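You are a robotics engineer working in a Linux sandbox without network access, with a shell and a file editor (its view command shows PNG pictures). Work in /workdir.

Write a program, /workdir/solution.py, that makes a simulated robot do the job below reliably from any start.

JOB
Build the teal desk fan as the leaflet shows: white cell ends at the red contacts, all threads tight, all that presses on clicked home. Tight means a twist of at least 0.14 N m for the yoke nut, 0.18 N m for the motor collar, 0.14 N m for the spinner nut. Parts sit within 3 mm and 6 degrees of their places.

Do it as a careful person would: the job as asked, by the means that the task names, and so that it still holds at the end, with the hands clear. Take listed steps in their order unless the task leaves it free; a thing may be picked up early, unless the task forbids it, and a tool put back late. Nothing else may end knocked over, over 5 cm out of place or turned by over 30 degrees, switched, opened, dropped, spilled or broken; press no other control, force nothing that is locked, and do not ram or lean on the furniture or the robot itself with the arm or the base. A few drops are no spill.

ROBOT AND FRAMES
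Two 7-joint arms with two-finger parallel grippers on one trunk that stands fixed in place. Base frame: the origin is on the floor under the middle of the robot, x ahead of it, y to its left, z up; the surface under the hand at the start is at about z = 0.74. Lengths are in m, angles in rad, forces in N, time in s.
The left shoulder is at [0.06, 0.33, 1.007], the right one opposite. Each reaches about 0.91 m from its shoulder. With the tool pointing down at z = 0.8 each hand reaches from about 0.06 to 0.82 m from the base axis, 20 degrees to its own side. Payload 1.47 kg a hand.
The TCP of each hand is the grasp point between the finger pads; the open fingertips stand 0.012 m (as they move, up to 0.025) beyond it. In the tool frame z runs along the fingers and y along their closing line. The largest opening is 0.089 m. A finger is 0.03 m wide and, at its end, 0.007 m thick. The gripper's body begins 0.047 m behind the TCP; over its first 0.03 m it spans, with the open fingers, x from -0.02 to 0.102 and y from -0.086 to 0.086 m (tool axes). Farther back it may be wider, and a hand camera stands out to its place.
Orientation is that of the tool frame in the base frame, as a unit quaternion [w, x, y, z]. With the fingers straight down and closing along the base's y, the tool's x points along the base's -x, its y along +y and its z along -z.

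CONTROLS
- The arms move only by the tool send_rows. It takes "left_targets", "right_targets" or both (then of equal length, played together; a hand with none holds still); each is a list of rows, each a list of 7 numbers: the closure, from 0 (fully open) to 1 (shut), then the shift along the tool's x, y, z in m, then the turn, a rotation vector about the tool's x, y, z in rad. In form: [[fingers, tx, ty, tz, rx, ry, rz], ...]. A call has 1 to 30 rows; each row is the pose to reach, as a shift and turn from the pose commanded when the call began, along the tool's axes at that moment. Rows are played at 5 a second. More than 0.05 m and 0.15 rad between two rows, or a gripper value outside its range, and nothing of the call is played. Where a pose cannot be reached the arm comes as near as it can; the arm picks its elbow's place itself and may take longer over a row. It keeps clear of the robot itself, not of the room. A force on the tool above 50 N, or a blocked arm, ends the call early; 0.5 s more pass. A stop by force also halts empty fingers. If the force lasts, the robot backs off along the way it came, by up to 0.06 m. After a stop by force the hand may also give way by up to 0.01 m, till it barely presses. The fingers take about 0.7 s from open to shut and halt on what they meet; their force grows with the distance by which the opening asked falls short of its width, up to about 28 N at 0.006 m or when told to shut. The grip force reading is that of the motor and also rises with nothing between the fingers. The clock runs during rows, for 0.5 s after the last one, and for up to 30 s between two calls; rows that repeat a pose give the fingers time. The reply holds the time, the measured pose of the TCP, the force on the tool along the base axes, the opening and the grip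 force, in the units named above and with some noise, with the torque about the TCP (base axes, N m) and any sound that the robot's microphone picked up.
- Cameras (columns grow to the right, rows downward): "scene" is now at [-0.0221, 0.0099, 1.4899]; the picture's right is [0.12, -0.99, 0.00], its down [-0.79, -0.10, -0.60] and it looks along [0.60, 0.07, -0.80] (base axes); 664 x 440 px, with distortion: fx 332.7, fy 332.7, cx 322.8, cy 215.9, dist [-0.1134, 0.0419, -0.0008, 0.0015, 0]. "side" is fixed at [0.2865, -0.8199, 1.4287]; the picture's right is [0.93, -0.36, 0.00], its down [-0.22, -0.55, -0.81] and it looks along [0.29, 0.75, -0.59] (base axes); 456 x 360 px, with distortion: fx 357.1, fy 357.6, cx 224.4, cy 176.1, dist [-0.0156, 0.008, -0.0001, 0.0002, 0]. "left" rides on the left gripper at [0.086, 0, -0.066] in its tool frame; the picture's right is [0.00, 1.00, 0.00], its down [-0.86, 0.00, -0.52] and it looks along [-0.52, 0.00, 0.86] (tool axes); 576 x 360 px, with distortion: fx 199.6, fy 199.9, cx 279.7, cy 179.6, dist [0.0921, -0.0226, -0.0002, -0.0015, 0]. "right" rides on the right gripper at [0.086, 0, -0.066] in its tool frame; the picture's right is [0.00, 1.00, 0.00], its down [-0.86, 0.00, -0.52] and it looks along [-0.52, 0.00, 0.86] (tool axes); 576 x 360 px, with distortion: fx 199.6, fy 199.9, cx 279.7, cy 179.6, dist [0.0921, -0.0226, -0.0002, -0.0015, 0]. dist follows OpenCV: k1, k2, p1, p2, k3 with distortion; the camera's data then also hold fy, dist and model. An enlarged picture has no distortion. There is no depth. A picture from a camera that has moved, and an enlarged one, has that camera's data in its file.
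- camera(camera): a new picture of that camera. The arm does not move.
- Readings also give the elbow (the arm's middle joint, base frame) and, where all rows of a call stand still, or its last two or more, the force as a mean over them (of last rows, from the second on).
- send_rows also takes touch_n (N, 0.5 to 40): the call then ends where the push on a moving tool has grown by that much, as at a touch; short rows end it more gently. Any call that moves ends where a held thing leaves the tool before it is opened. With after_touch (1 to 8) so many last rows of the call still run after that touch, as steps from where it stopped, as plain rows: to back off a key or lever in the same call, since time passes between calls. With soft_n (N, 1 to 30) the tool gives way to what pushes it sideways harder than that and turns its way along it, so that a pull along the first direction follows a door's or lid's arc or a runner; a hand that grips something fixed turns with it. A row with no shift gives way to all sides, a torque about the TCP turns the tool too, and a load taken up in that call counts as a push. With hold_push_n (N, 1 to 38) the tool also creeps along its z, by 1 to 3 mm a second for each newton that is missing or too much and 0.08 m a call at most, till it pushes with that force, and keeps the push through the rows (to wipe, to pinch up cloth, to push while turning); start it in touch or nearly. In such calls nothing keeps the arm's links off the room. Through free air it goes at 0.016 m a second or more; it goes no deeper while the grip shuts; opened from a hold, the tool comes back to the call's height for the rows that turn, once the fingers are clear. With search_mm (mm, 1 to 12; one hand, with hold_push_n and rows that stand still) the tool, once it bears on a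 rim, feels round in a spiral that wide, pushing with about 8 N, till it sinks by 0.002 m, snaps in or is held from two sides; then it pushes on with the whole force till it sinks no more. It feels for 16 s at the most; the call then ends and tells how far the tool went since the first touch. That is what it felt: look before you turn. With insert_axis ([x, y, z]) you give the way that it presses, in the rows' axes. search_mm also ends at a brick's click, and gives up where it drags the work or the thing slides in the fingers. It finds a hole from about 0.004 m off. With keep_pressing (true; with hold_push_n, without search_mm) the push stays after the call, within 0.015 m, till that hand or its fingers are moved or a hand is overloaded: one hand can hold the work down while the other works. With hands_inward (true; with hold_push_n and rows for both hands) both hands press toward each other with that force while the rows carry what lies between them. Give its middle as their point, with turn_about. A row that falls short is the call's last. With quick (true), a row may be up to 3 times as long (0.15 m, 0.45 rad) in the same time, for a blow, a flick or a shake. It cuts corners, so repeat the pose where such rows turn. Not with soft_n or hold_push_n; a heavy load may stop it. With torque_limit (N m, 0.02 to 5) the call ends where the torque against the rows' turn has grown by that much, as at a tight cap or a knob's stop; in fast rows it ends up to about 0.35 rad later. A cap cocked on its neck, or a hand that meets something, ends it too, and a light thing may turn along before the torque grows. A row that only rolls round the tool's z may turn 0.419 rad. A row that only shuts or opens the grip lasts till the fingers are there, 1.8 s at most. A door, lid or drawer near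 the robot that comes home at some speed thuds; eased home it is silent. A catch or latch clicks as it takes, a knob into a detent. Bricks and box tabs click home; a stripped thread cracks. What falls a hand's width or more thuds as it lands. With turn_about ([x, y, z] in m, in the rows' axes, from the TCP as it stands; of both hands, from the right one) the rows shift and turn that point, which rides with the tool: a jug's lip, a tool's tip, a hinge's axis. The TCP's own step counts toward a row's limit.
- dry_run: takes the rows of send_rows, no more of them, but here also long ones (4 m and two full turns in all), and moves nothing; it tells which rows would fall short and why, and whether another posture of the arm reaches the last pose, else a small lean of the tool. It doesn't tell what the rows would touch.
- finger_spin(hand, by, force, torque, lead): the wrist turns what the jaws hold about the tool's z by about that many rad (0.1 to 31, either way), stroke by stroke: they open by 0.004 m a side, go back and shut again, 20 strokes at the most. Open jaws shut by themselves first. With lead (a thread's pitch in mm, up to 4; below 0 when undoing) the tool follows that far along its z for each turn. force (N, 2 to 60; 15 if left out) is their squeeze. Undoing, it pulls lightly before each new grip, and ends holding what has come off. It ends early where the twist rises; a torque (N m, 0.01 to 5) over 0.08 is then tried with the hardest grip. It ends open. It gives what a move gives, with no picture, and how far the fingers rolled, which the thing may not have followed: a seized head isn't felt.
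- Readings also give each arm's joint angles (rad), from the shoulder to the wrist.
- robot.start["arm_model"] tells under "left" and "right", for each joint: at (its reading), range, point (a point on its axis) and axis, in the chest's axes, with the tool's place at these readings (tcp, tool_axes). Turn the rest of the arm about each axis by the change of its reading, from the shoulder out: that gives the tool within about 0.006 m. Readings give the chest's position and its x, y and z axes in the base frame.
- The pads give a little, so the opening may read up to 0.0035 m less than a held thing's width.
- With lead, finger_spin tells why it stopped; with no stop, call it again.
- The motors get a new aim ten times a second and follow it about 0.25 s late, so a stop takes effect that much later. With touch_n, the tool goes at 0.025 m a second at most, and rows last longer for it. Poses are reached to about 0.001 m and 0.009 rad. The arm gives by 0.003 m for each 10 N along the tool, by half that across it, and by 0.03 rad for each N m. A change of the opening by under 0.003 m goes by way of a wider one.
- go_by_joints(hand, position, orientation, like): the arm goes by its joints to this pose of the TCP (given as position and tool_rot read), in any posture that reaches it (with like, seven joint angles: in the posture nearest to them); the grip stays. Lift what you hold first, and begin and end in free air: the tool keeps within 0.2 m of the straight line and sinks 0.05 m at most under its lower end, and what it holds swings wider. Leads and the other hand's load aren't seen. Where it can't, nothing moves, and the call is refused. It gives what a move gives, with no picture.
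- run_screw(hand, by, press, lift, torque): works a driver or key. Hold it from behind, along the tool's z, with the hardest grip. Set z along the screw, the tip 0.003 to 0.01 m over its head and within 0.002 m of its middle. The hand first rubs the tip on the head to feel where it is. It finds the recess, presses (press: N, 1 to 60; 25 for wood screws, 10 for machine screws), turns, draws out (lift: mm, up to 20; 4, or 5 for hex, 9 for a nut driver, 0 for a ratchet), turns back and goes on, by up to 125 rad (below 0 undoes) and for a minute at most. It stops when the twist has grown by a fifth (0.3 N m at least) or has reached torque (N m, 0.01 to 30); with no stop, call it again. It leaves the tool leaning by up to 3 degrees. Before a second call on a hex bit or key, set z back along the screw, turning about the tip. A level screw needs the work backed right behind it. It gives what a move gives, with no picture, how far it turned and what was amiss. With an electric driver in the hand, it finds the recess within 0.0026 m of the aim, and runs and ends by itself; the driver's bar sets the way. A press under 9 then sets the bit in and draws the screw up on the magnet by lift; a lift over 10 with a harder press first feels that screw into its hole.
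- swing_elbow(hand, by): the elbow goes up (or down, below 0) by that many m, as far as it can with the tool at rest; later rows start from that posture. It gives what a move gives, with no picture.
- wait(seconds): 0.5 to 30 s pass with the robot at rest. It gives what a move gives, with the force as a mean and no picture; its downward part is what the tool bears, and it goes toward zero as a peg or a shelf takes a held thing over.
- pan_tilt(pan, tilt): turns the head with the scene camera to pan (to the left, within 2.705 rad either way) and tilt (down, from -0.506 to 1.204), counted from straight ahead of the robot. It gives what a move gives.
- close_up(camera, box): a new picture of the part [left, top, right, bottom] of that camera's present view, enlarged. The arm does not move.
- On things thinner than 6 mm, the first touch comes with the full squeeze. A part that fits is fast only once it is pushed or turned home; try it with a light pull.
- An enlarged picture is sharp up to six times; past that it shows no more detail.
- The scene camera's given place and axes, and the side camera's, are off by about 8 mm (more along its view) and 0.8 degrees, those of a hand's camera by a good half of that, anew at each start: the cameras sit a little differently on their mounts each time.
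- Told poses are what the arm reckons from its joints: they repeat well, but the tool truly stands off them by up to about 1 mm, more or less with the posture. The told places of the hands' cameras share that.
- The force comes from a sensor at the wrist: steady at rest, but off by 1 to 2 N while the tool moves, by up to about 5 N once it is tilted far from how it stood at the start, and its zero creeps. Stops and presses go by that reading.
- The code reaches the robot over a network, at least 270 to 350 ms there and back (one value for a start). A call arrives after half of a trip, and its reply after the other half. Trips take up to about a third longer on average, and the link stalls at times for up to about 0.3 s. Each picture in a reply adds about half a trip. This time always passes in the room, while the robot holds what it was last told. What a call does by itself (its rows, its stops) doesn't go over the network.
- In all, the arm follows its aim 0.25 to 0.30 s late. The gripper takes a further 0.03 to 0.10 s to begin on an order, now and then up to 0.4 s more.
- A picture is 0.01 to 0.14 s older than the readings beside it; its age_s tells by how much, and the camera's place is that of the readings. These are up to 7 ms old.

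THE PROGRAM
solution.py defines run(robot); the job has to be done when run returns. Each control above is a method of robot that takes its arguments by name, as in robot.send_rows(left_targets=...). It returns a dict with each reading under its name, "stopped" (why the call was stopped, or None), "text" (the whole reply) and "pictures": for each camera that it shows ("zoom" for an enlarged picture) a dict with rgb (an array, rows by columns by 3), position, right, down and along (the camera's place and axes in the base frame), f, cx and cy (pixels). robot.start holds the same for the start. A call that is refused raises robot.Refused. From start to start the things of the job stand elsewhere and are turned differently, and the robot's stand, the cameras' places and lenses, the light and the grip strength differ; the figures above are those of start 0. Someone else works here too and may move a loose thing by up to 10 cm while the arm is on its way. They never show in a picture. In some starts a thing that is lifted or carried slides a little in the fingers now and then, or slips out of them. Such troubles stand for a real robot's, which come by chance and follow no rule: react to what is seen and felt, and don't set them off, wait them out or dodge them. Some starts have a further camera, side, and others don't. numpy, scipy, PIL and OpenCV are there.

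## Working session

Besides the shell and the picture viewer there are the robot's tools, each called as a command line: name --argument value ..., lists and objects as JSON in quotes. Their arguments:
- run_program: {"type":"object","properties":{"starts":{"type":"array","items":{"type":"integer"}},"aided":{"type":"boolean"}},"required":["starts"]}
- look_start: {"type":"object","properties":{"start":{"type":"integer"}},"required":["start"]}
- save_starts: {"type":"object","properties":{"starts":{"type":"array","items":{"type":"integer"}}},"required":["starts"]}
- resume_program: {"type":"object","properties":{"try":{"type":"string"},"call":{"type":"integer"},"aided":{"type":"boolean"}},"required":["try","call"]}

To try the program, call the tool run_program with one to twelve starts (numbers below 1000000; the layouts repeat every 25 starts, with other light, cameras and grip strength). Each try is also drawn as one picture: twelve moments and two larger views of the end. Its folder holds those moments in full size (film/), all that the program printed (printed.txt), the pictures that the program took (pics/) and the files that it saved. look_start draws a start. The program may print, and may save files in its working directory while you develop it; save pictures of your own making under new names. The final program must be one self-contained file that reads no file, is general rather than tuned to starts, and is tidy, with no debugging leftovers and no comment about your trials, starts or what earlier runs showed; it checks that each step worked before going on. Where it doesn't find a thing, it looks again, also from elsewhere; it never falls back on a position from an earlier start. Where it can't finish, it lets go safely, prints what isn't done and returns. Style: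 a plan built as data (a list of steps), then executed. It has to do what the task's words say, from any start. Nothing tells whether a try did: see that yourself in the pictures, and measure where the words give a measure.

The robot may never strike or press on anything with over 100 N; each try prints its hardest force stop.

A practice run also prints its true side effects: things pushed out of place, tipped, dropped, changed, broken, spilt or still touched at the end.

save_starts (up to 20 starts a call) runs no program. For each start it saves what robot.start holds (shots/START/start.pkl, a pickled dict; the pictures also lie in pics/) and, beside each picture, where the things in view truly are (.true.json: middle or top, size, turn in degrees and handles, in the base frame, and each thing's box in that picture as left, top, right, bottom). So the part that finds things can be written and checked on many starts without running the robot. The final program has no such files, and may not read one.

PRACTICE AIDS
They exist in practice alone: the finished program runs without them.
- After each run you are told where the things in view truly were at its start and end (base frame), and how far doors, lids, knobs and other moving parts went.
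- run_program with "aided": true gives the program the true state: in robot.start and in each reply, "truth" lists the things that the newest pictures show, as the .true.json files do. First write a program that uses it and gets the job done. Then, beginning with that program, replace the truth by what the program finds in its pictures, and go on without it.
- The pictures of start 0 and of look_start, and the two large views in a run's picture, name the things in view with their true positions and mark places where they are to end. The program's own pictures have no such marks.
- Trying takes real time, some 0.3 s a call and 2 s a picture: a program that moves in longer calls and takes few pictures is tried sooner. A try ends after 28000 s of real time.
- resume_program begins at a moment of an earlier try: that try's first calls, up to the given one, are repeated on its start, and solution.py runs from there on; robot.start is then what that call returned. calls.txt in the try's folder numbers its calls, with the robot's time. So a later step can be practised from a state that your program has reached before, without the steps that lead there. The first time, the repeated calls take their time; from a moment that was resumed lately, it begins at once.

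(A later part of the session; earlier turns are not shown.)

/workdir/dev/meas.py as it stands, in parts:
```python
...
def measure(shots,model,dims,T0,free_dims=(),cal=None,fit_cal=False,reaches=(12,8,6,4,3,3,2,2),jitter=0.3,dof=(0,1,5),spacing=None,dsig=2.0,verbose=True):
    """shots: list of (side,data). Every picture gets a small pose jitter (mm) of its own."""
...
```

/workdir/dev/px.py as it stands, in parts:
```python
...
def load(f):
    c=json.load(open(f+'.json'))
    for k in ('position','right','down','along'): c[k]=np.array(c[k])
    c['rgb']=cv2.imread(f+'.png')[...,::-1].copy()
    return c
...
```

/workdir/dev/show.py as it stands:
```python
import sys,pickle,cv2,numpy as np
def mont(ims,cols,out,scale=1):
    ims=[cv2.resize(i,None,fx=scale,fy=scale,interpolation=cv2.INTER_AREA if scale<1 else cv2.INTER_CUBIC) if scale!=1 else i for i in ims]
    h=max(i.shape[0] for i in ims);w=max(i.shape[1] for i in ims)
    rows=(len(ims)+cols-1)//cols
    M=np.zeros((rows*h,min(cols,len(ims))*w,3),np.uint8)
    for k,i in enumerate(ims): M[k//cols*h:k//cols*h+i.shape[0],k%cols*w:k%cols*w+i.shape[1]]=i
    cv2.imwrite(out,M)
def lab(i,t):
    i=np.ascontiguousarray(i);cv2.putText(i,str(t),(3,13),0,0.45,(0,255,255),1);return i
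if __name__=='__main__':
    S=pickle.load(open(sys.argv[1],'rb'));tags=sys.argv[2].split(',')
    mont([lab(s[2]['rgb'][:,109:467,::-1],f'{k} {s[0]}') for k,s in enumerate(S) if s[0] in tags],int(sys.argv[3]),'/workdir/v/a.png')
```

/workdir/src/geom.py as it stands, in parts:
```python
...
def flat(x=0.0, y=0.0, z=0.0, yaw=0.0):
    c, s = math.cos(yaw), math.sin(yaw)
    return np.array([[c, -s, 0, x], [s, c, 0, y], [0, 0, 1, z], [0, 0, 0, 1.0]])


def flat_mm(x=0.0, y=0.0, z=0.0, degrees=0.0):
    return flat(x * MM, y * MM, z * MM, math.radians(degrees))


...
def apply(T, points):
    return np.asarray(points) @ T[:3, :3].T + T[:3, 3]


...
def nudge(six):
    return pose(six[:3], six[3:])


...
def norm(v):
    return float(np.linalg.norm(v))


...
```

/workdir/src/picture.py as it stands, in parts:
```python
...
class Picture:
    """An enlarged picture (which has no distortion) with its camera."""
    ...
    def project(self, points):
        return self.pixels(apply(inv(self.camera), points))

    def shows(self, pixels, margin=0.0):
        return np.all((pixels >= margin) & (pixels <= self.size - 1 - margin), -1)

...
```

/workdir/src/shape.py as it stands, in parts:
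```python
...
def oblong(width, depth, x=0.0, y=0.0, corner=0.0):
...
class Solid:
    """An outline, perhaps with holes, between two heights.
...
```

run_program --starts '[3]' --aided true

```text
start 3: the program ran to its end; ended at 202 s after 143 calls; force stops 0; side effects: none; picture: runs/006_start3/film.png
truly, at the start (base frame, m): desk fan base middle [0.597, -0.029, 0.75], turned -88.0 degrees; steel weight middle [0.668, -0.178, 0.75], turned -53.0 degrees; steel weight middle [0.399, -0.113, 0.75], turned -110.0 degrees; fan yoke middle [0.796, -0.363, 0.795], turned -91.0 degrees; fan drum middle [0.711, 0.195, 0.766], turned 77.0 degrees; fan motor middle [0.692, -0.331, 0.767], turned 160.0 degrees; desk fan impeller middle [0.429, 0.361, 0.749], turned -150.0 degrees; fan cell middle [0.477, -0.263, 0.749], turned -30.0 degrees; fan cell middle [0.591, -0.322, 0.749], turned -40.0 degrees; dial board middle [0.737, -0.506, 0.758], turned 66.0 degrees; base shell middle [0.478, 0.134, 0.765], turned -4.0 degrees; control knob middle [0.487, -0.073, 0.747], turned 128.0 degrees; control knob middle [0.702, -0.054, 0.747], turned -23.0 degrees; yoke nut middle [0.777, 0.043, 0.748], turned -147.0 degrees; pivot clip middle [0.548, -0.403, 0.747], turned 119.0 degrees; pivot clip middle [0.581, -0.506, 0.747], turned 158.0 degrees
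truly, at the end (base frame, m): desk fan base middle [0.597, -0.029, 0.75], turned -88.0 degrees; steel weight middle [0.668, -0.178, 0.75], turned -53.0 degrees; steel weight middle [0.399, -0.113, 0.75], turned -110.0 degrees; fan yoke middle [0.796, -0.363, 0.795], turned -91.0 degrees; fan drum middle [0.711, 0.195, 0.766], turned 77.0 degrees; fan motor middle [0.692, -0.331, 0.767], turned 160.0 degrees; desk fan impeller middle [0.429, 0.361, 0.749], turned -150.0 degrees; fan cell middle [0.477, -0.263, 0.749], turned -30.0 degrees; fan cell middle [0.591, -0.322, 0.749], turned -40.0 degrees; dial board middle [0.737, -0.506, 0.758], turned 66.0 degrees; base shell middle [0.478, 0.134, 0.765], turned -4.0 degrees; control knob middle [0.487, -0.073, 0.747], turned 128.0 degrees; control knob middle [0.702, -0.054, 0.747], turned -23.0 degrees; yoke nut middle [0.777, 0.043, 0.748], turned -147.0 degrees; pivot clip middle [0.548, -0.403, 0.747], turned 119.0 degrees; pivot clip middle [0.581, -0.506, 0.747], turned 158.0 degrees
321.] (358, 576, 3) 403.3 real 1.7
shot  [288. 221. 358. 291.] (358, 576, 3) 1055.8 real 1.3
shot  [289. 144. 373. 228.] (358, 576, 3) 857.1 real 1.0
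shot  [203. 147. 285. 229.] (358, 576, 3) 877.4 real 1.2
shot  [219. 223. 288. 292.] (358, 576, 3) 1074.2 real 1.1
jgo [ 0.651 -0.029  0.824] err [ 0.0003 -0.0003  0.0003] q [0.55 0.96 0.   1.01 0.   1.17 0.55] [ 0.55  0.96 -0.01  1.01  0.01  1.18  0.54] clock 140.8 real 2.3 None
shot base [188. 138. 371. 321.] (358, 576, 3) 403.3 real 1.3
shot  [204. 223. 274. 293.] (358, 576, 3) 1055.8 real 1.0
shot  [287. 221. 357. 291.] (358, 576, 3) 1055.8 real 1.1
shot  [288. 160. 369. 240.] (358, 576, 3) 901.2 real 1.1
shot  [188. 162. 269. 243.] (358, 576, 3) 890.8 real 1.1
jgo [0.64  0.022 0.824] err [-0.0001 -0.     -0.0003] q [ 0.49  0.79  0.    1.3   0.    1.05 -1.78] [ 0.48  0.79  0.02  1.31 -0.01  1.04 -1.77] clock 146.8 real 3.0 None
shot base [135.   0. 424. 237.] (358, 576, 3) 315.4 real 1.9
shot  [314.  34. 439. 159.] (358, 576, 3) 596.4 real 1.0
shot  [178.   0. 400.  51.] (358, 576, 3) 544.4 real 1.1
shot  [126.   0. 264. 135.] (358, 576, 3) 561.4 real 0.9
shot  [246. 121. 333. 208.] (358, 576, 3) 828.1 real 0.9
jgo [0.33 0.36 1.  ] err [-0.0005  0.0002 -0.0001] q [-0.11 -0.73  0.    2.56  0.    1.31 -0.11] [-0.11 -0.73 -0.    2.56  0.    1.31 -0.12] clock 152.0 real 2.4 None
GAP 0 0.0889 0.1
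GAP 0.3 0.0619 0.0
GAP 0.55 0.0399 0.1
GAP 0.8 0.0179 0.0
GAP 1.0 0.0 22.8
STOP stopped in row 25 (left hand): the force on the tool changed by as much as was asked; the commanded pose now lies on the row's line, as far along as the tool got
TOUCH 0 0.0889 [0.3001, 0.2497, 0.7523] [0.1, 0.3, 1.4]
STOP stopped in row 15 (left hand): the force on the tool changed by as much as was asked; the commanded pose now lies on the row's line, as far along as the tool got
TOUCH 0.4 0.0528 [0.3002, 0.2501, 0.7625] [-0.4, 0.4, 0.6]
STOP stopped in row 12 (left hand): the force on the tool changed by as much as was asked; the commanded pose now lies on the row's line, as far along as the tool got
TOUCH 0.75 0.022 [0.3, 0.2501, 0.7654] [-0.5, 0.3, 1.1]
STOP stopped in row 13 (left hand): the force on the tool changed by as much as was asked; the commanded pose now lies on the row's line, as far along as the tool got
TOUCH 1.0 0.0 [0.2997, 0.25, 0.7643] [-0.4, 0.3, 0.4]
jgo [0.33 0.36 1.08] err [-0.0003 -0.0001 -0.0003] q [-0.11 -0.7   0.    2.32 -0.    1.53 -0.11] [-0.1  -0.71 -0.    2.32 -0.    1.52 -0.11] clock 202.3 real 1.2 None
```

```bash
cd /workdir; grep -E "GAP|TOUCH|STOP|unreach" runs/006_start3/printed.txt | cut -c1-250; python3 dev/show.py runs/006_start3/S.pkl yoke,yoked 4
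```

```text
GAP 0 0.0889 0.0
GAP 0.3 0.0619 0.1
GAP 0.55 0.0399 0.1
GAP 0.8 0.0179 0.1
GAP 1.0 0.0 22.9
STOP stopped in row 26 (right hand): the force on the tool changed by as much as was asked; the commanded pose now lies on the row's line, as far along as the tool got
TOUCH 0 0.0889 [0.3002, -0.2499, 0.7522] [0.2, 0.2, 0.0]
STOP stopped in row 15 (right hand): the force on the tool changed by as much as was asked; the commanded pose now lies on the row's line, as far along as the tool got
TOUCH 0.4 0.0536 [0.2997, -0.25, 0.7621] [0.1, 0.0, -0.4]
STOP stopped in row 13 (right hand): the force on the tool changed by as much as was asked; the commanded pose now lies on the row's line, as far along as the tool got
TOUCH 0.75 0.0217 [0.3004, -0.2499, 0.7652] [0.0, 0.1, -0.3]
STOP stopped in row 14 (right hand): the force on the tool changed by as much as was asked; the commanded pose now lies on the row's line, as far along as the tool got
TOUCH 1.0 0.0 [0.2998, -0.2501, 0.7644] [-0.1, -0.1, 0.0]
GAP 0 0.0889 0.1
GAP 0.3 0.0619 0.0
GAP 0.55 0.0399 0.1
GAP 0.8 0.0179 0.0
GAP 1.0 0.0 22.8
STOP stopped in row 25 (left hand): the force on the tool changed by as much as was asked; the commanded pose now lies on the row's line, as far along as the tool got
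TOUCH 0 0.0889 [0.3001, 0.2497, 0.7523] [0.1, 0.3, 1.4]
STOP stopped in row 15 (left hand): the force on the tool changed by as much as was asked; the commanded pose now lies on the row's line, as far along as the tool got
TOUCH 0.4 0.0528 [0.3002, 0.2501, 0.7625] [-0.4, 0.4, 0.6]
STOP stopped in row 12 (left hand): the force on the tool changed by as much as was asked; the commanded pose now lies on the row's line, as far along as the tool got
TOUCH 0.75 0.022 [0.3, 0.2501, 0.7654] [-0.5, 0.3, 1.1]
STOP stopped in row 13 (left hand): the force on the tool changed by as much as was asked; the commanded pose now lies on the row's line, as far along as the tool got
TOUCH 1.0 0.0 [0.2997, 0.25, 0.7643] [-0.4, 0.3, 0.4]
```

View /workdir/v/a.png

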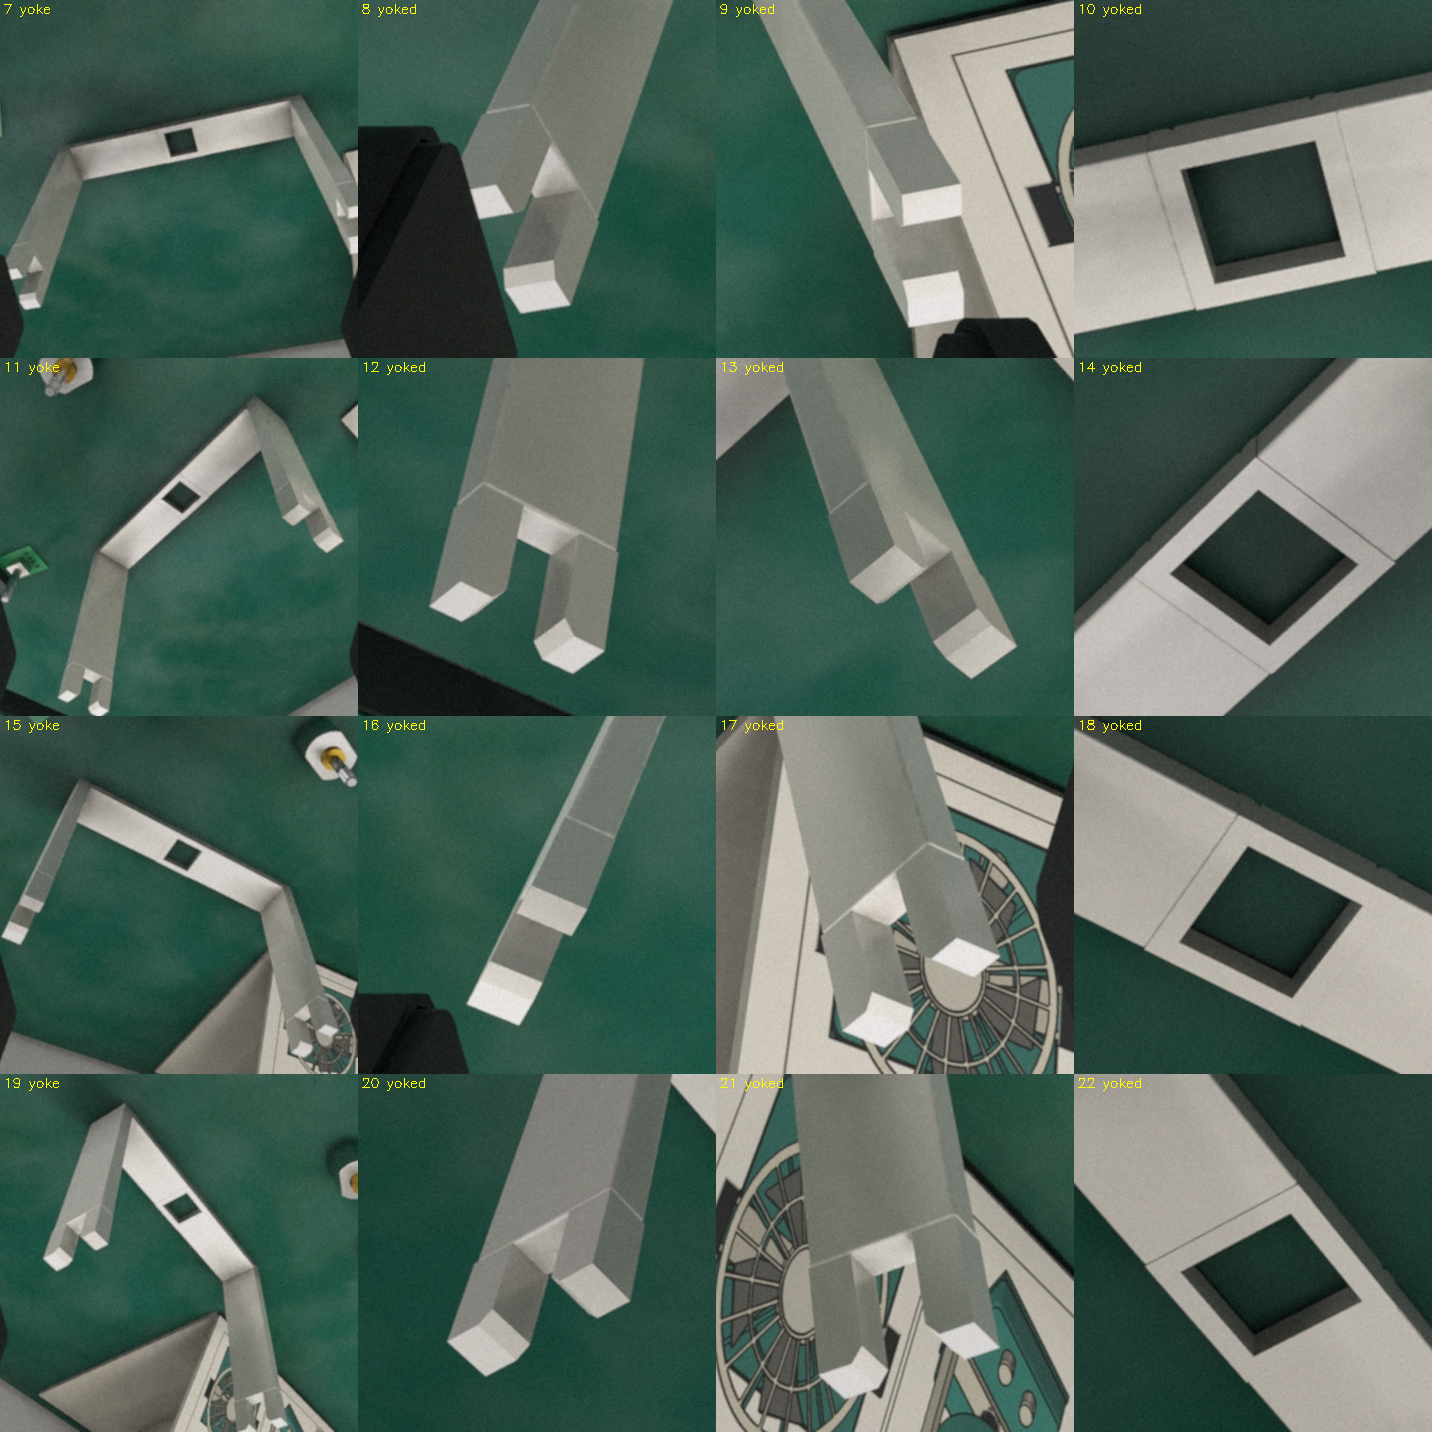

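```bash
cd /workdir; cat > /tmp/t.py <<'E'
import sys; sys.path.insert(0,'dev')
from show import *
S=pickle.load(open('runs/006_start3/S.pkl','rb'))
D=[(k,s) for k,s in enumerate(S) if s[0]=='detail']; F=[(k,s) for k,s in enumerate(S) if s[0]=='fingers']
mont([lab(s[2]['rgb'][:,:,::-1],k) for k,s in [D[i] for i in (0,2,4,5,10,14)]+[F[5],F[7],F[8]]],3,'v/a.png',0.85)
E
python3 /tmp/t.py
```

```text
(no output)
```

View /workdir/v/a.png

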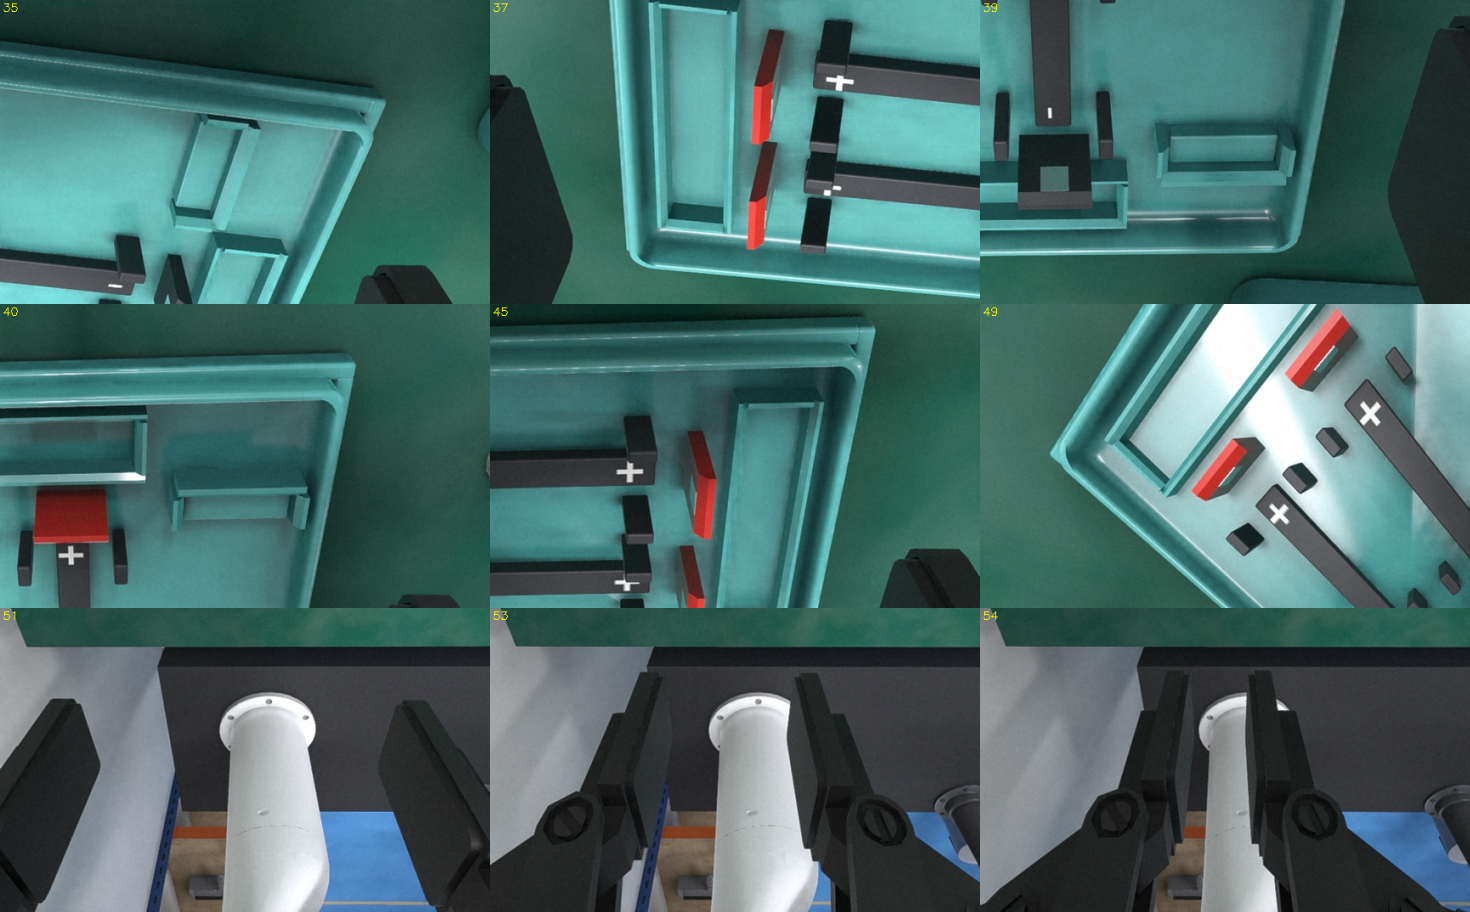

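```bash
cd /workdir; cat > /tmp/t.py <<'E'
import sys; sys.path.insert(0,'dev')
from meas import *
S=pickle.load(open('runs/004_start3/S.pkl','rb'))+[s for s in pickle.load(open('runs/006_start3/S.pkl','rb')) if s[0] in('tilt','detail')]
def inner(y1,y2,bl,bw,bh,cx,ct,cw,ch,fl,px,py,pw,pt,ph,W,Dp,h,rw,rd,rh,rt,rc):
    s=[Solid(oblong(W,Dp),0,h,top=0,foot=0.3,side=0),Solid(oblong(rw,rd,corner=rc),h,rh,holes=[oblong(rw-2*rt,rd-2*rt,corner=3)],top=0.2,side=0)]
    for y in (y1,y2):
        s.append(Solid(oblong(bl,bw,0,y),fl,fl+bh,foot=1))
        for sx in (-1,1):
            s.append(Solid(oblong(ct,cw,sx*cx,y),fl,ch,foot=1))
            for sy in (-1,1): s.append(Solid(oblong(pw,pt,sx*px,y+sy*py),fl,ph,foot=1))
    return s
dims=dict(y1=-4,y2=30,bl=52,bw=8,bh=2,cx=35,ct=3,cw=16,ch=21,fl=4,px=22,py=11,pw=6,pt=2.5,ph=16,W=138,Dp=128,h=4,rw=132,rd=122,rh=12,rt=2,rc=5)
shots=[(s[1],s[2]) for s in S]
T0=flat(0.5965,-0.0286,0.74,math.radians(-88.3))
cal={'left':np.array([3.5,2,4.3,7,-13,-2.6])/1000,'right':np.array([-1.5,-6,-1.2,-5.7,2.2,1])/1000}
r=measure(shots,inner,dims,T0,cal=cal,fit_cal=True,reaches=(10,8,6,6),jitter=0.3,dof=(0,1,2,5))
r=measure(shots,inner,dims,r['T'],free_dims=[k for k in dims if k not in('h','fl','rc')],cal=r['cal'],fit_cal=True,reaches=(6,6,4,4,3,3,2,2),jitter=0.3,dof=(0,1,2,5))
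r=measure(shots,inner,r['dims'],r['T'],free_dims=[k for k in dims if k not in('h','rc')],cal=r['cal'],fit_cal=True,reaches=(4,4,3,3,2,2),jitter=0.3,dof=(0,1,2,5))
pickle.dump({k:r[k] for k in ('T','dims','cal')},open('/tmp/base0.pkl','wb'))
mont([r['ims'][i] for i in (17,31,36,39,40,44)],3,'v/a.png')
E
time python3 /tmp/t.py
```

```text
pose [596.632 -28.255 739.374] -88.26 tilt 0.0 agree [0.76, 0.79, 0.73, 0.74, 0.69, 0.57, 0.75, 0.71, 0.73, 0.74, 0.73, 0.74, 0.71, 0.64, 0.69, 0.61, 0.62, 0.63, 0.65, 0.76, 0.58, 0.43, 0.77, 0.65, 0.7, 0.64, 0.62, 0.54, 0.62, 0.64, 0.63, 0.58, 0.52, 0.67, 0.41, 0.55, 0.5, 0.44, 0.46, 0.49, 0.48, 0.42, 0.39, 0.37, 0.48, 0.45, 0.6, 0.59, 0.56, 0.39]
dims 
cal L [ 2.313  0.382  7.138 -0.304 -6.626 -3.984] [0.2   0.258 0.351 0.866 1.031 0.763] 
cal R [-0.999 -3.628 -0.108  4.415  0.515 -2.199] [0.333 0.354 0.343 1.468 1.591 0.9  ]
jitter rms [0.195 0.323 0.222]
pose [596.77  -28.247 738.112] -88.25 tilt 0.0 agree [0.82, 0.8, 0.76, 0.84, 0.81, 0.74, 0.76, 0.8, 0.76, 0.82, 0.85, 0.85, 0.79, 0.86, 0.84, 0.78, 0.75, 0.81, 0.74, 0.86, 0.6, 0.44, 0.71, 0.62, 0.6, 0.74, 0.73, 0.48, 0.44, 0.55, 0.6, 0.6, 0.68, 0.73, 0.5, 0.71, 0.68, 0.54, 0.64, 0.69, 0.66, 0.59, 0.54, 0.6, 0.59, 0.55, 0.74, 0.76, 0.73, 0.63]
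dims y1=-4.11(0.02), y2=29.90(0.03), bl=52.49(0.06), bw=8.44(0.02), bh=2.58(0.26), cx=34.95(0.03), ct=3.41(0.02), cw=16.00(0.02), ch=21.05(0.26), px=22.04(0.02), py=11.10(0.01), pw=5.82(0.01), pt=2.80(0.02), ph=17.39(0.26), W=134.63(0.25), Dp=125.16(0.25), rw=131.82(0.12), rd=121.90(0.11), rh=13.31(0.26), rt=1.90(0.02)
cal L [ 2.035 -0.021  8.737 -0.117 -5.026 -3.226] [0.114 0.224 0.273 0.439 0.531 0.581] 
cal R [-0.777 -2.467 -0.223  9.449 -0.501 -2.035] [0.196 0.246 0.27  0.847 0.896 0.655]
jitter rms [0.281 0.455 0.227]
pose [596.739 -28.282 738.229] -88.24 tilt 0.0 agree [0.84, 0.81, 0.77, 0.84, 0.82, 0.73, 0.7, 0.81, 0.72, 0.79, 0.86, 0.86, 0.81, 0.87, 0.85, 0.77, 0.73, 0.79, 0.74, 0.82, 0.64, 0.48, 0.66, 0.53, 0.62, 0.71, 0.75, 0.51, 0.49, 0.66, 0.61, 0.65, 0.67, 0.73, 0.55, 0.65, 0.63, 0.52, 0.64, 0.7, 0.64, 0.56, 0.48, 0.53, 0.54, 0.51, 0.73, 0.75, 0.74, 0.66]
dims y1=-4.10(0.02), y2=29.95(0.03), bl=52.45(0.06), bw=8.45(0.02), bh=2.41(0.03), cx=34.95(0.03), ct=3.40(0.01), cw=16.00(0.02), ch=21.31(0.27), fl=4.19(0.27), px=22.04(0.02), py=11.09(0.01), pw=5.82(0.01), pt=2.78(0.01), ph=18.29(0.27), W=134.29(0.26), Dp=124.45(0.27), rw=132.08(0.11), rd=121.68(0.10), rh=13.76(0.27), rt=1.97(0.02)
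cal L [ 2.091 -0.377  8.457 -2.685 -5.351 -3.375] [0.108 0.219 0.267 0.405 0.487 0.569] 
cal R [-0.733 -3.081 -0.772  5.199 -0.793 -1.935] [0.187 0.239 0.264 0.805 0.845 0.64 ]
jitter rms [0.229 0.448 0.171]
real	0m29.241s
user	0m52.638s
sys	0m1.178s
```

View /workdir/v/a.png

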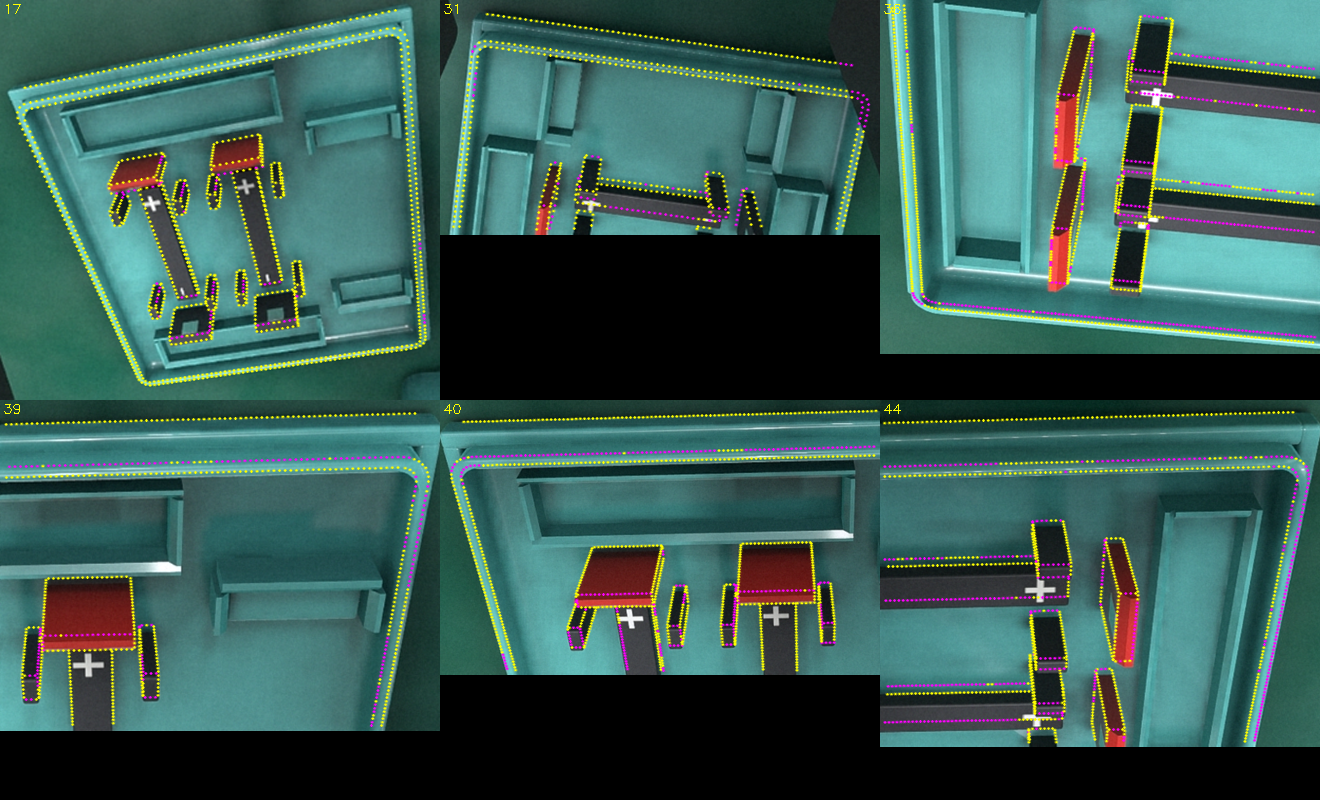

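```bash
cd /workdir; cat > /tmp/t.py <<'E'
import sys; sys.path.insert(0,'dev')
from meas import *
from scipy.optimize import least_squares
S=pickle.load(open('runs/004_start3/S.pkl','rb'))+[s for s in pickle.load(open('runs/006_start3/S.pkl','rb')) if s[0] in('tilt','detail')]
b=pickle.load(open('/tmp/base0.pkl','rb'))
T0=flat(0.5967,-0.0283,0.74,math.radians(-88.25))
P0=apply(T0,np.array([[20.5,-4,6],[20.5,30,6],[-21,-4,6],[-21,30,6]])*MM)
obs=[];pics=[]
for i,s in enumerate(S):
    p=Picture(s[2],nudge(b['cal'][s[1]]));pics.append(p)
    g=p.rgb[...,0]; 
    for j,uv in enumerate(p.project(P0)):
        px=norm(P0[j]-p.camera[:3,3])/p.f; R=int(7*MM/px)
        if not p.shows(uv,R+1): continue
        u,v=uv.round().astype(int); w=g[v-R:v+R+1,u-R:u+R+1]; c=p.rgb[v-R:v+R+1,u-R:u+R+1]
        m=((w>0.5*(w.max()+70))&(np.abs(c[...,0]-c[...,1])<25)).astype(np.uint8)
        n,l,st,ce=cv2.connectedComponentsWithStats(m)
        if n<2: continue
        k=1+np.argmin(np.linalg.norm(ce[1:]-R,axis=1))
        mk=cv2.dilate((l==k).astype(np.uint8),np.ones((3,3)))>0
        if mk[0].any() or mk[-1].any() or mk[:,0].any() or mk[:,-1].any(): continue
        ww=np.maximum(w-90,0)*mk; Y,X=np.mgrid[-R:R+1,-R:R+1]
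        obs.append((i,j,u+(ww*X).sum()/ww.sum(),v+(ww*Y).sum()/ww.sum(),px))
print(len(obs))
def res(x):
    P=x[12:].reshape(4,3); out=[]
    for i,j,u,v,px in obs:
        p=pics[i];p.camera=p.told@nudge(x[:6] if S[i][1]=='left' else x[6:12])
        out.append((p.project(P[j])-[u,v])*px*1000)
    return np.concatenate(out)
x0=np.r_[b['cal']['left'],b['cal']['right'],P0.ravel()]
r=least_squares(res,x0,loss='soft_l1',f_scale=0.15,x_scale=1e-3)
e=res(r.x).reshape(-1,2); print('median err mm',np.median(np.linalg.norm(e,axis=1)))
sd=np.sqrt(np.diag(np.linalg.inv(r.jac.T@r.jac)))*0.2
print(r.x[:6]*1000,sd[:6]*1000);print(r.x[6:12]*1000,sd[6:12]*1000);print(apply(inv(T0),r.x[12:].reshape(4,3))*1000)
for i in range(len(S)):
    m=[k for k,o in enumerate(obs) if o[0]==i]
    if m: print(i,S[i][1][0],len(m),np.median(e[m],0).round(2),end=' | ')
pickle.dump({'left':r.x[:6],'right':r.x[6:12]},open('dev/cal3.pkl','wb'))
E
time python3 /tmp/t.py
```

```text
114
median err mm 0.438170685994692
[ 2.484  0.801  8.134  1.491 -7.401 -3.025] [0.239 0.372 0.359 0.988 1.242 0.587]
[-1.729 -2.22  -0.991  5.67   4.094 -5.244] [0.377 0.428 0.308 1.3   1.598 1.364]
[[ 20.     -3.653   8.933]
 [ 20.031  30.333   8.843]
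 [-21.136  -3.379   8.801]
 [-21.129  30.569   8.798]]
0 r 4 [-0.45 -0.46] | 1 r 4 [ 0.31 -0.91] | 2 r 3 [ 0.78 -0.03] | 3 r 4 [-0.38  0.73] | 4 r 4 [0.66 0.78] | 5 r 4 [0.17 0.58] | 6 r 4 [ 0.52 -0.08] | 7 r 4 [ 0.06 -0.46] | 8 r 4 [-0.72  0.15] | 9 r 4 [-0.13  0.04] | 10 l 4 [ 0.21 -0.25] | 11 l 4 [ 0.   -0.05] | 12 l 4 [-0.07  0.37] | 13 l 4 [0.2  0.43] | 14 l 4 [-0.21  0.37] | 15 l 4 [0.44 0.44] | 16 l 4 [-0.59  0.08] | 17 l 4 [ 0.34 -0.08] | 18 l 4 [0.25 0.01] | 19 l 4 [-0.19 -0.13] | 23 r 3 [-1.35  0.12] | 24 r 2 [ 0.51 -0.11] | 25 r 2 [-0.3  -0.22] | 30 l 3 [ 0.12 -0.07] | 31 l 1 [-0.42  0.4 ] | 32 l 1 [0.02 0.15] | 36 l 2 [-0.07 -0.62] | 37 l 2 [-0.07  0.16] | 38 l 1 [-0.01 -0.4 ] | 39 l 1 [0.03 0.01] | 40 l 2 [-0.02  0.  ] | 41 l 2 [ 0.   -0.35] | 42 l 1 [-0.33  0.02] | 43 l 1 [ 0.84 -0.42] | 44 l 2 [ 0.62 -0.14] | 45 l 2 [0.1  0.02] | 46 l 1 [-0.24 -0.25] | 47 l 3 [-0.24 -0.21] | 48 l 2 [-0.38 -0.22] | 49 l 1 [-0.3  -0.25] | 
real	0m1.446s
user	0m1.235s
sys	0m0.339s
```

```bash
cd /workdir; cat > /tmp/t.py <<'E'
import sys; sys.path.insert(0,'dev')
from meas import *
S=pickle.load(open('runs/004_start3/S.pkl','rb'))+[s for s in pickle.load(open('runs/006_start3/S.pkl','rb')) if s[0] in('tilt','detail')]
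def inner(y1,y2,bl,bw,bh,cx,ct,cw,ch,fl,px,py,pw,pt,ph,W,Dp,h,rw,rd,rh,rt,rc,wx=0,wy=0,wl=0,ww=0,wh=0,gx=0,gy=0,gl=0,gh=0,gt=0,ex=0,ew=0,eh=0,ey=0,et=0):
    s=[Solid(oblong(W,Dp),0,h,top=0.1,foot=0.3,side=0),Solid(oblong(rw,rd,corner=rc),h,rh,holes=[oblong(rw-2*rt,rd-2*rt,corner=3)],top=0.2,side=0)]
    for y in (y1,y2):
        s.append(Solid(oblong(bl,bw,0,y),fl,bh,foot=1))
        for sx in (-1,1):
            s.append(Solid(oblong(ct,cw,sx*cx,y),fl,ch,foot=1))
            for sy in (-1,1): s.append(Solid(oblong(pw,pt,sx*px,y+sy*py),fl,ph,foot=1))
    if wx:
      for sx in (-1,1):
        s.append(Solid(oblong(ww,wl,sx*wx,wy),fl,wh,top=0.5,side=0.2,foot=0.2))
        s.append(Solid(oblong(gt,gl,sx*gx,gy),fl,gh,top=0.5,side=0.2,foot=0.2))
        for sy in (-1,1): s.append(Solid(oblong(ew,et,sx*ex,gy+sy*ey),fl,eh,top=0.5,side=0.2,foot=0.2))
    return s
dims=dict(y1=-4,y2=30,bl=52,bw=8,bh=8.8,cx=35,ct=3,cw=16,ch=21,fl=4,px=22,py=11,pw=6,pt=2.5,ph=18,W=138,Dp=128,h=4,rw=132,rd=122,rh=12,rt=2,rc=5)
shots=[(s[1],s[2]) for s in S]
T0=flat(0.5967,-0.0283,0.74,math.radians(-88.25))@flat_mm(-0.5,0.4)
cal=pickle.load(open('dev/cal3.pkl','rb'))
r=measure(shots,inner,dims,T0,cal=cal,reaches=(6,6,5),jitter=0.6,dof=(0,1,5))
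r=measure(shots,inner,dims,r['T'],free_dims=[k for k in dims if k not in('rc',)],cal=cal,fit_cal=True,reaches=(6,6,4,4,3,3,2,2),jitter=0.4,dof=(0,1,5))
d={**r['dims'],**dict(wx=52,wy=13,wl=70,ww=18,wh=10,gx=39.8,gy=-43,gl=26,gh=11,gt=2.5,ex=34,ew=8,eh=11,ey=13.8,et=2.5)}
r=measure(shots,inner,d,r['T'],free_dims=[k for k in d if k not in('rc',)],cal=r['cal'],fit_cal=True,reaches=(6,5,4,4,3,3,2,2),jitter=0.4,dof=(0,1,5))
pickle.dump({k:r[k] for k in ('T','dims','cal')},open('/tmp/base0.pkl','wb'))
mont([r['ims'][i] for i in (17,34,36,39,40,44)],3,'v/a.png')
E
time python3 /tmp/t.py
```

```text
pose [596.756 -28.145 740.   ] -88.28 tilt 0.0 agree [0.75, 0.73, 0.68, 0.8, 0.73, 0.66, 0.68, 0.65, 0.69, 0.76, 0.82, 0.81, 0.77, 0.82, 0.78, 0.7, 0.71, 0.72, 0.73, 0.83, 0.57, 0.53, 0.81, 0.64, 0.62, 0.64, 0.65, 0.62, 0.6, 0.69, 0.71, 0.55, 0.62, 0.74, 0.49, 0.7, 0.68, 0.53, 0.59, 0.6, 0.63, 0.57, 0.58, 0.62, 0.64, 0.63, 0.71, 0.72, 0.7, 0.63]
dims 
jitter rms [0.353 0.402 0.333]
pose [596.688 -28.246 740.   ] -88.28 tilt 0.0 agree [0.82, 0.82, 0.76, 0.83, 0.8, 0.74, 0.83, 0.8, 0.82, 0.84, 0.84, 0.84, 0.82, 0.85, 0.83, 0.79, 0.86, 0.81, 0.84, 0.88, 0.47, 0.41, 0.82, 0.77, 0.81, 0.76, 0.79, 0.43, 0.39, 0.56, 0.83, 0.87, 0.76, 0.78, 0.89, 0.82, 0.87, 0.85, 0.8, 0.78, 0.79, 0.79, 0.86, 0.83, 0.81, 0.87, 0.81, 0.83, 0.81, 0.79]
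dims y1=-4.05(0.02), y2=30.04(0.03), bl=52.09(0.05), bw=7.94(0.01), bh=5.24(0.09), cx=34.95(0.03), ct=3.40(0.01), cw=16.04(0.02), ch=18.35(0.09), fl=1.67(0.09), px=22.04(0.02), py=11.11(0.01), pw=5.83(0.01), pt=2.83(0.01), ph=14.86(0.09), W=139.96(0.12), Dp=129.32(0.13), h=1.12(0.13), rw=132.01(0.10), rd=121.98(0.09), rh=10.19(0.09), rt=2.14(0.02)
cal L [ 2.187 -0.767 10.045  1.206 -5.865 -3.055] [0.117 0.107 0.155 0.345 0.474 0.666] 
cal R [-0.424 -3.765  0.477  5.32  -2.257 -1.868] [0.187 0.192 0.18  0.751 0.779 0.748]
jitter rms [0.255 0.463 0.235]
pose [596.631 -28.232 740.   ] -88.29 tilt 0.0 agree [0.78, 0.79, 0.72, 0.79, 0.77, 0.71, 0.79, 0.76, 0.77, 0.8, 0.8, 0.81, 0.77, 0.8, 0.8, 0.75, 0.81, 0.78, 0.79, 0.85, 0.49, 0.53, 0.8, 0.75, 0.77, 0.73, 0.75, 0.37, 0.36, 0.47, 0.8, 0.8, 0.78, 0.74, 0.84, 0.78, 0.82, 0.83, 0.74, 0.77, 0.83, 0.77, 0.77, 0.76, 0.79, 0.84, 0.77, 0.81, 0.79, 0.74]
dims y1=-4.02(0.02), y2=30.10(0.02), bl=52.12(0.05), bw=7.94(0.01), bh=4.38(0.06), cx=34.97(0.03), ct=3.40(0.01), cw=16.05(0.02), ch=17.54(0.07), fl=0.79(0.06), px=22.05(0.02), py=11.13(0.01), pw=5.83(0.01), pt=2.83(0.01), ph=14.01(0.06), W=139.85(0.12), Dp=130.15(0.11), h=0.09(0.07), rw=132.08(0.10), rd=122.10(0.09), rh=9.37(0.06), rt=2.15(0.02), wx=51.64(0.04), wy=13.86(0.03), wl=69.24(0.06), ww=17.34(0.03), wh=7.53(0.06), gx=40.01(0.03), gy=-42.95(0.04), gl=26.72(0.15), gh=8.61(0.08), gt=3.60(0.03), ex=34.27(0.05), ew=8.68(0.08), eh=9.63(0.08), ey=14.07(0.03), et=2.01(0.06)
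cal L [ 2.193 -1.189 10.611  1.14  -5.781 -2.744] [0.114 0.099 0.149 0.315 0.443 0.644] 
cal R [-0.386 -3.908  0.94   6.222 -2.38  -1.662] [0.172 0.182 0.174 0.699 0.687 0.721]
jitter rms [0.294 0.48  0.268]
real	0m42.723s
user	1m19.552s
sys	0m1.168s
```

View /workdir/v/a.png

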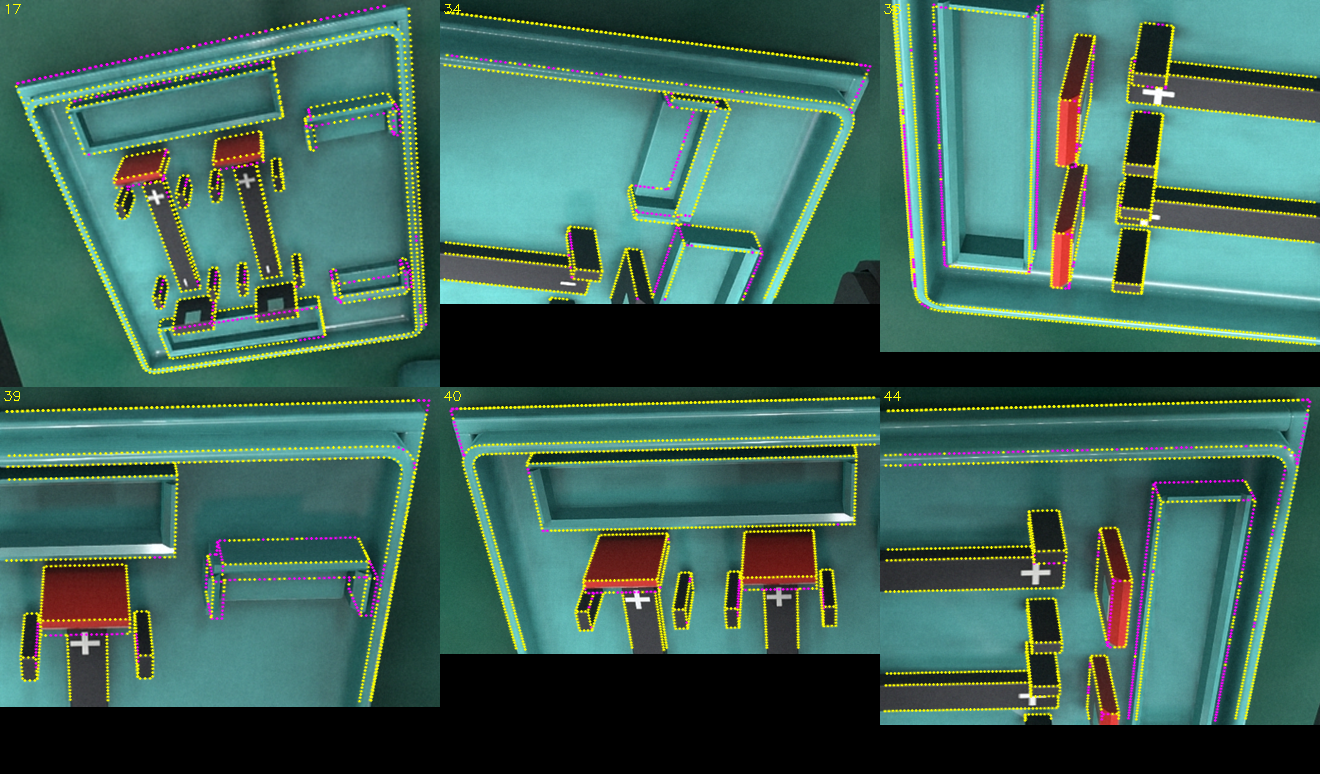

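```bash
cd /workdir; python3 - <<'E'
s=open('/tmp/t.py').read()
s=s[:s.index("dims=dict(y1")]+'''
b=pickle.load(open('/tmp/base0.pkl','rb')); d=b['dims']
for k in ('bh','ch','fl','ph','rh','wh','gh','eh'): d[k]+=3.21
d.update(W=138,Dp=128,h=4,fl=4)
shots=[(s[1],s[2]) for s in S]
cal={k:v-np.array([0,-0.517,0.856,0,0,0])*0.00321 for k,v in b['cal'].items()}
r=measure(shots,inner,d,b['T'],cal=cal,reaches=(20,16,12,8,6,5,3,3),jitter=2,dof=())
print(r['jit'][20:34]*1000)
r=measure(shots,inner,d,r['T'],free_dims=[k for k in d if k not in('rc','fl')],cal=r['cal'],fit_cal=True,reaches=(10,8,6,5,4,4,3,3,2,2),jitter=0.5,dof=(0,1,5))
pickle.dump({k:r[k] for k in ('T','dims','cal')},open('/tmp/base1.pkl','wb'))
mont([r['ims'][i] for i in (20,27,29)],3,'v/a.png')
'''
open('/tmp/t2.py','w').write(s)
E
python3 /tmp/t2.py
```

```text
pose [596.631 -28.232 740.   ] -88.29 tilt 0.0 agree [0.75, 0.77, 0.7, 0.78, 0.75, 0.68, 0.78, 0.73, 0.76, 0.79, 0.79, 0.79, 0.75, 0.79, 0.78, 0.73, 0.8, 0.74, 0.77, 0.83, 0.81, 0.7, 0.82, 0.7, 0.71, 0.7, 0.74, 0.73, 0.76, 0.81, 0.74, 0.76, 0.74, 0.73, 0.74, 0.66, 0.83, 0.81, 0.74, 0.73, 0.78, 0.76, 0.76, 0.76, 0.71, 0.76, 0.75, 0.8, 0.77, 0.72]
dims 
jitter rms [0.441 0.576 0.448]
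[[-0.295  0.797 -0.219]
 [ 0.029  0.331 -0.244]
 [ 0.056  0.719  0.223]
 [ 0.725  0.994  0.26 ]
 [-1.577  0.722  0.337]
 [-0.288  1.194 -0.092]
 [ 0.305  0.575 -0.219]
 [ 0.023 -0.242 -0.103]
 [-0.085 -0.343 -0.159]
 [ 0.135 -0.235  0.019]
 [ 0.583 -0.436  0.127]
 [-0.555 -0.359  0.193]
 [-0.086 -0.422 -0.257]
 [ 0.359  0.162 -0.374]]
pose [596.645 -28.233 740.   ] -88.29 tilt 0.0 agree [0.8, 0.79, 0.73, 0.83, 0.78, 0.73, 0.82, 0.77, 0.8, 0.81, 0.84, 0.83, 0.81, 0.84, 0.83, 0.77, 0.87, 0.8, 0.83, 0.87, 0.63, 0.48, 0.86, 0.78, 0.82, 0.76, 0.74, 0.64, 0.53, 0.7, 0.84, 0.88, 0.81, 0.78, 0.9, 0.86, 0.89, 0.85, 0.78, 0.77, 0.83, 0.81, 0.85, 0.84, 0.87, 0.89, 0.81, 0.8, 0.78, 0.81]
dims y1=-4.03(0.02), y2=30.05(0.03), bl=52.03(0.06), bw=7.93(0.01), bh=6.26(0.06), cx=34.93(0.03), ct=3.39(0.01), cw=16.03(0.02), ch=19.42(0.06), px=22.02(0.02), py=11.11(0.01), pw=5.84(0.01), pt=2.82(0.01), ph=15.86(0.06), W=137.97(0.12), Dp=127.90(0.12), h=4.71(0.07), rw=131.86(0.11), rd=121.84(0.10), rh=11.23(0.06), rt=2.14(0.02), wx=51.12(0.04), wy=13.99(0.02), wl=69.68(0.07), ww=17.64(0.02), wh=8.49(0.06), gx=40.02(0.04), gy=-42.58(0.04), gl=28.41(0.13), gh=10.19(0.08), gt=3.59(0.03), ex=34.40(0.07), ew=8.74(0.13), eh=10.51(0.06), ey=14.57(0.02), et=0.00(0.04)
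cal L [ 2.199 -0.222  9.283  1.412 -5.852 -2.734] [0.129 0.114 0.174 0.321 0.477 0.727] 
cal R [-0.336 -3.518 -0.073  4.049 -2.637 -1.813] [0.19  0.202 0.205 0.732 0.709 0.813]
jitter rms [0.226 0.47  0.204]
```

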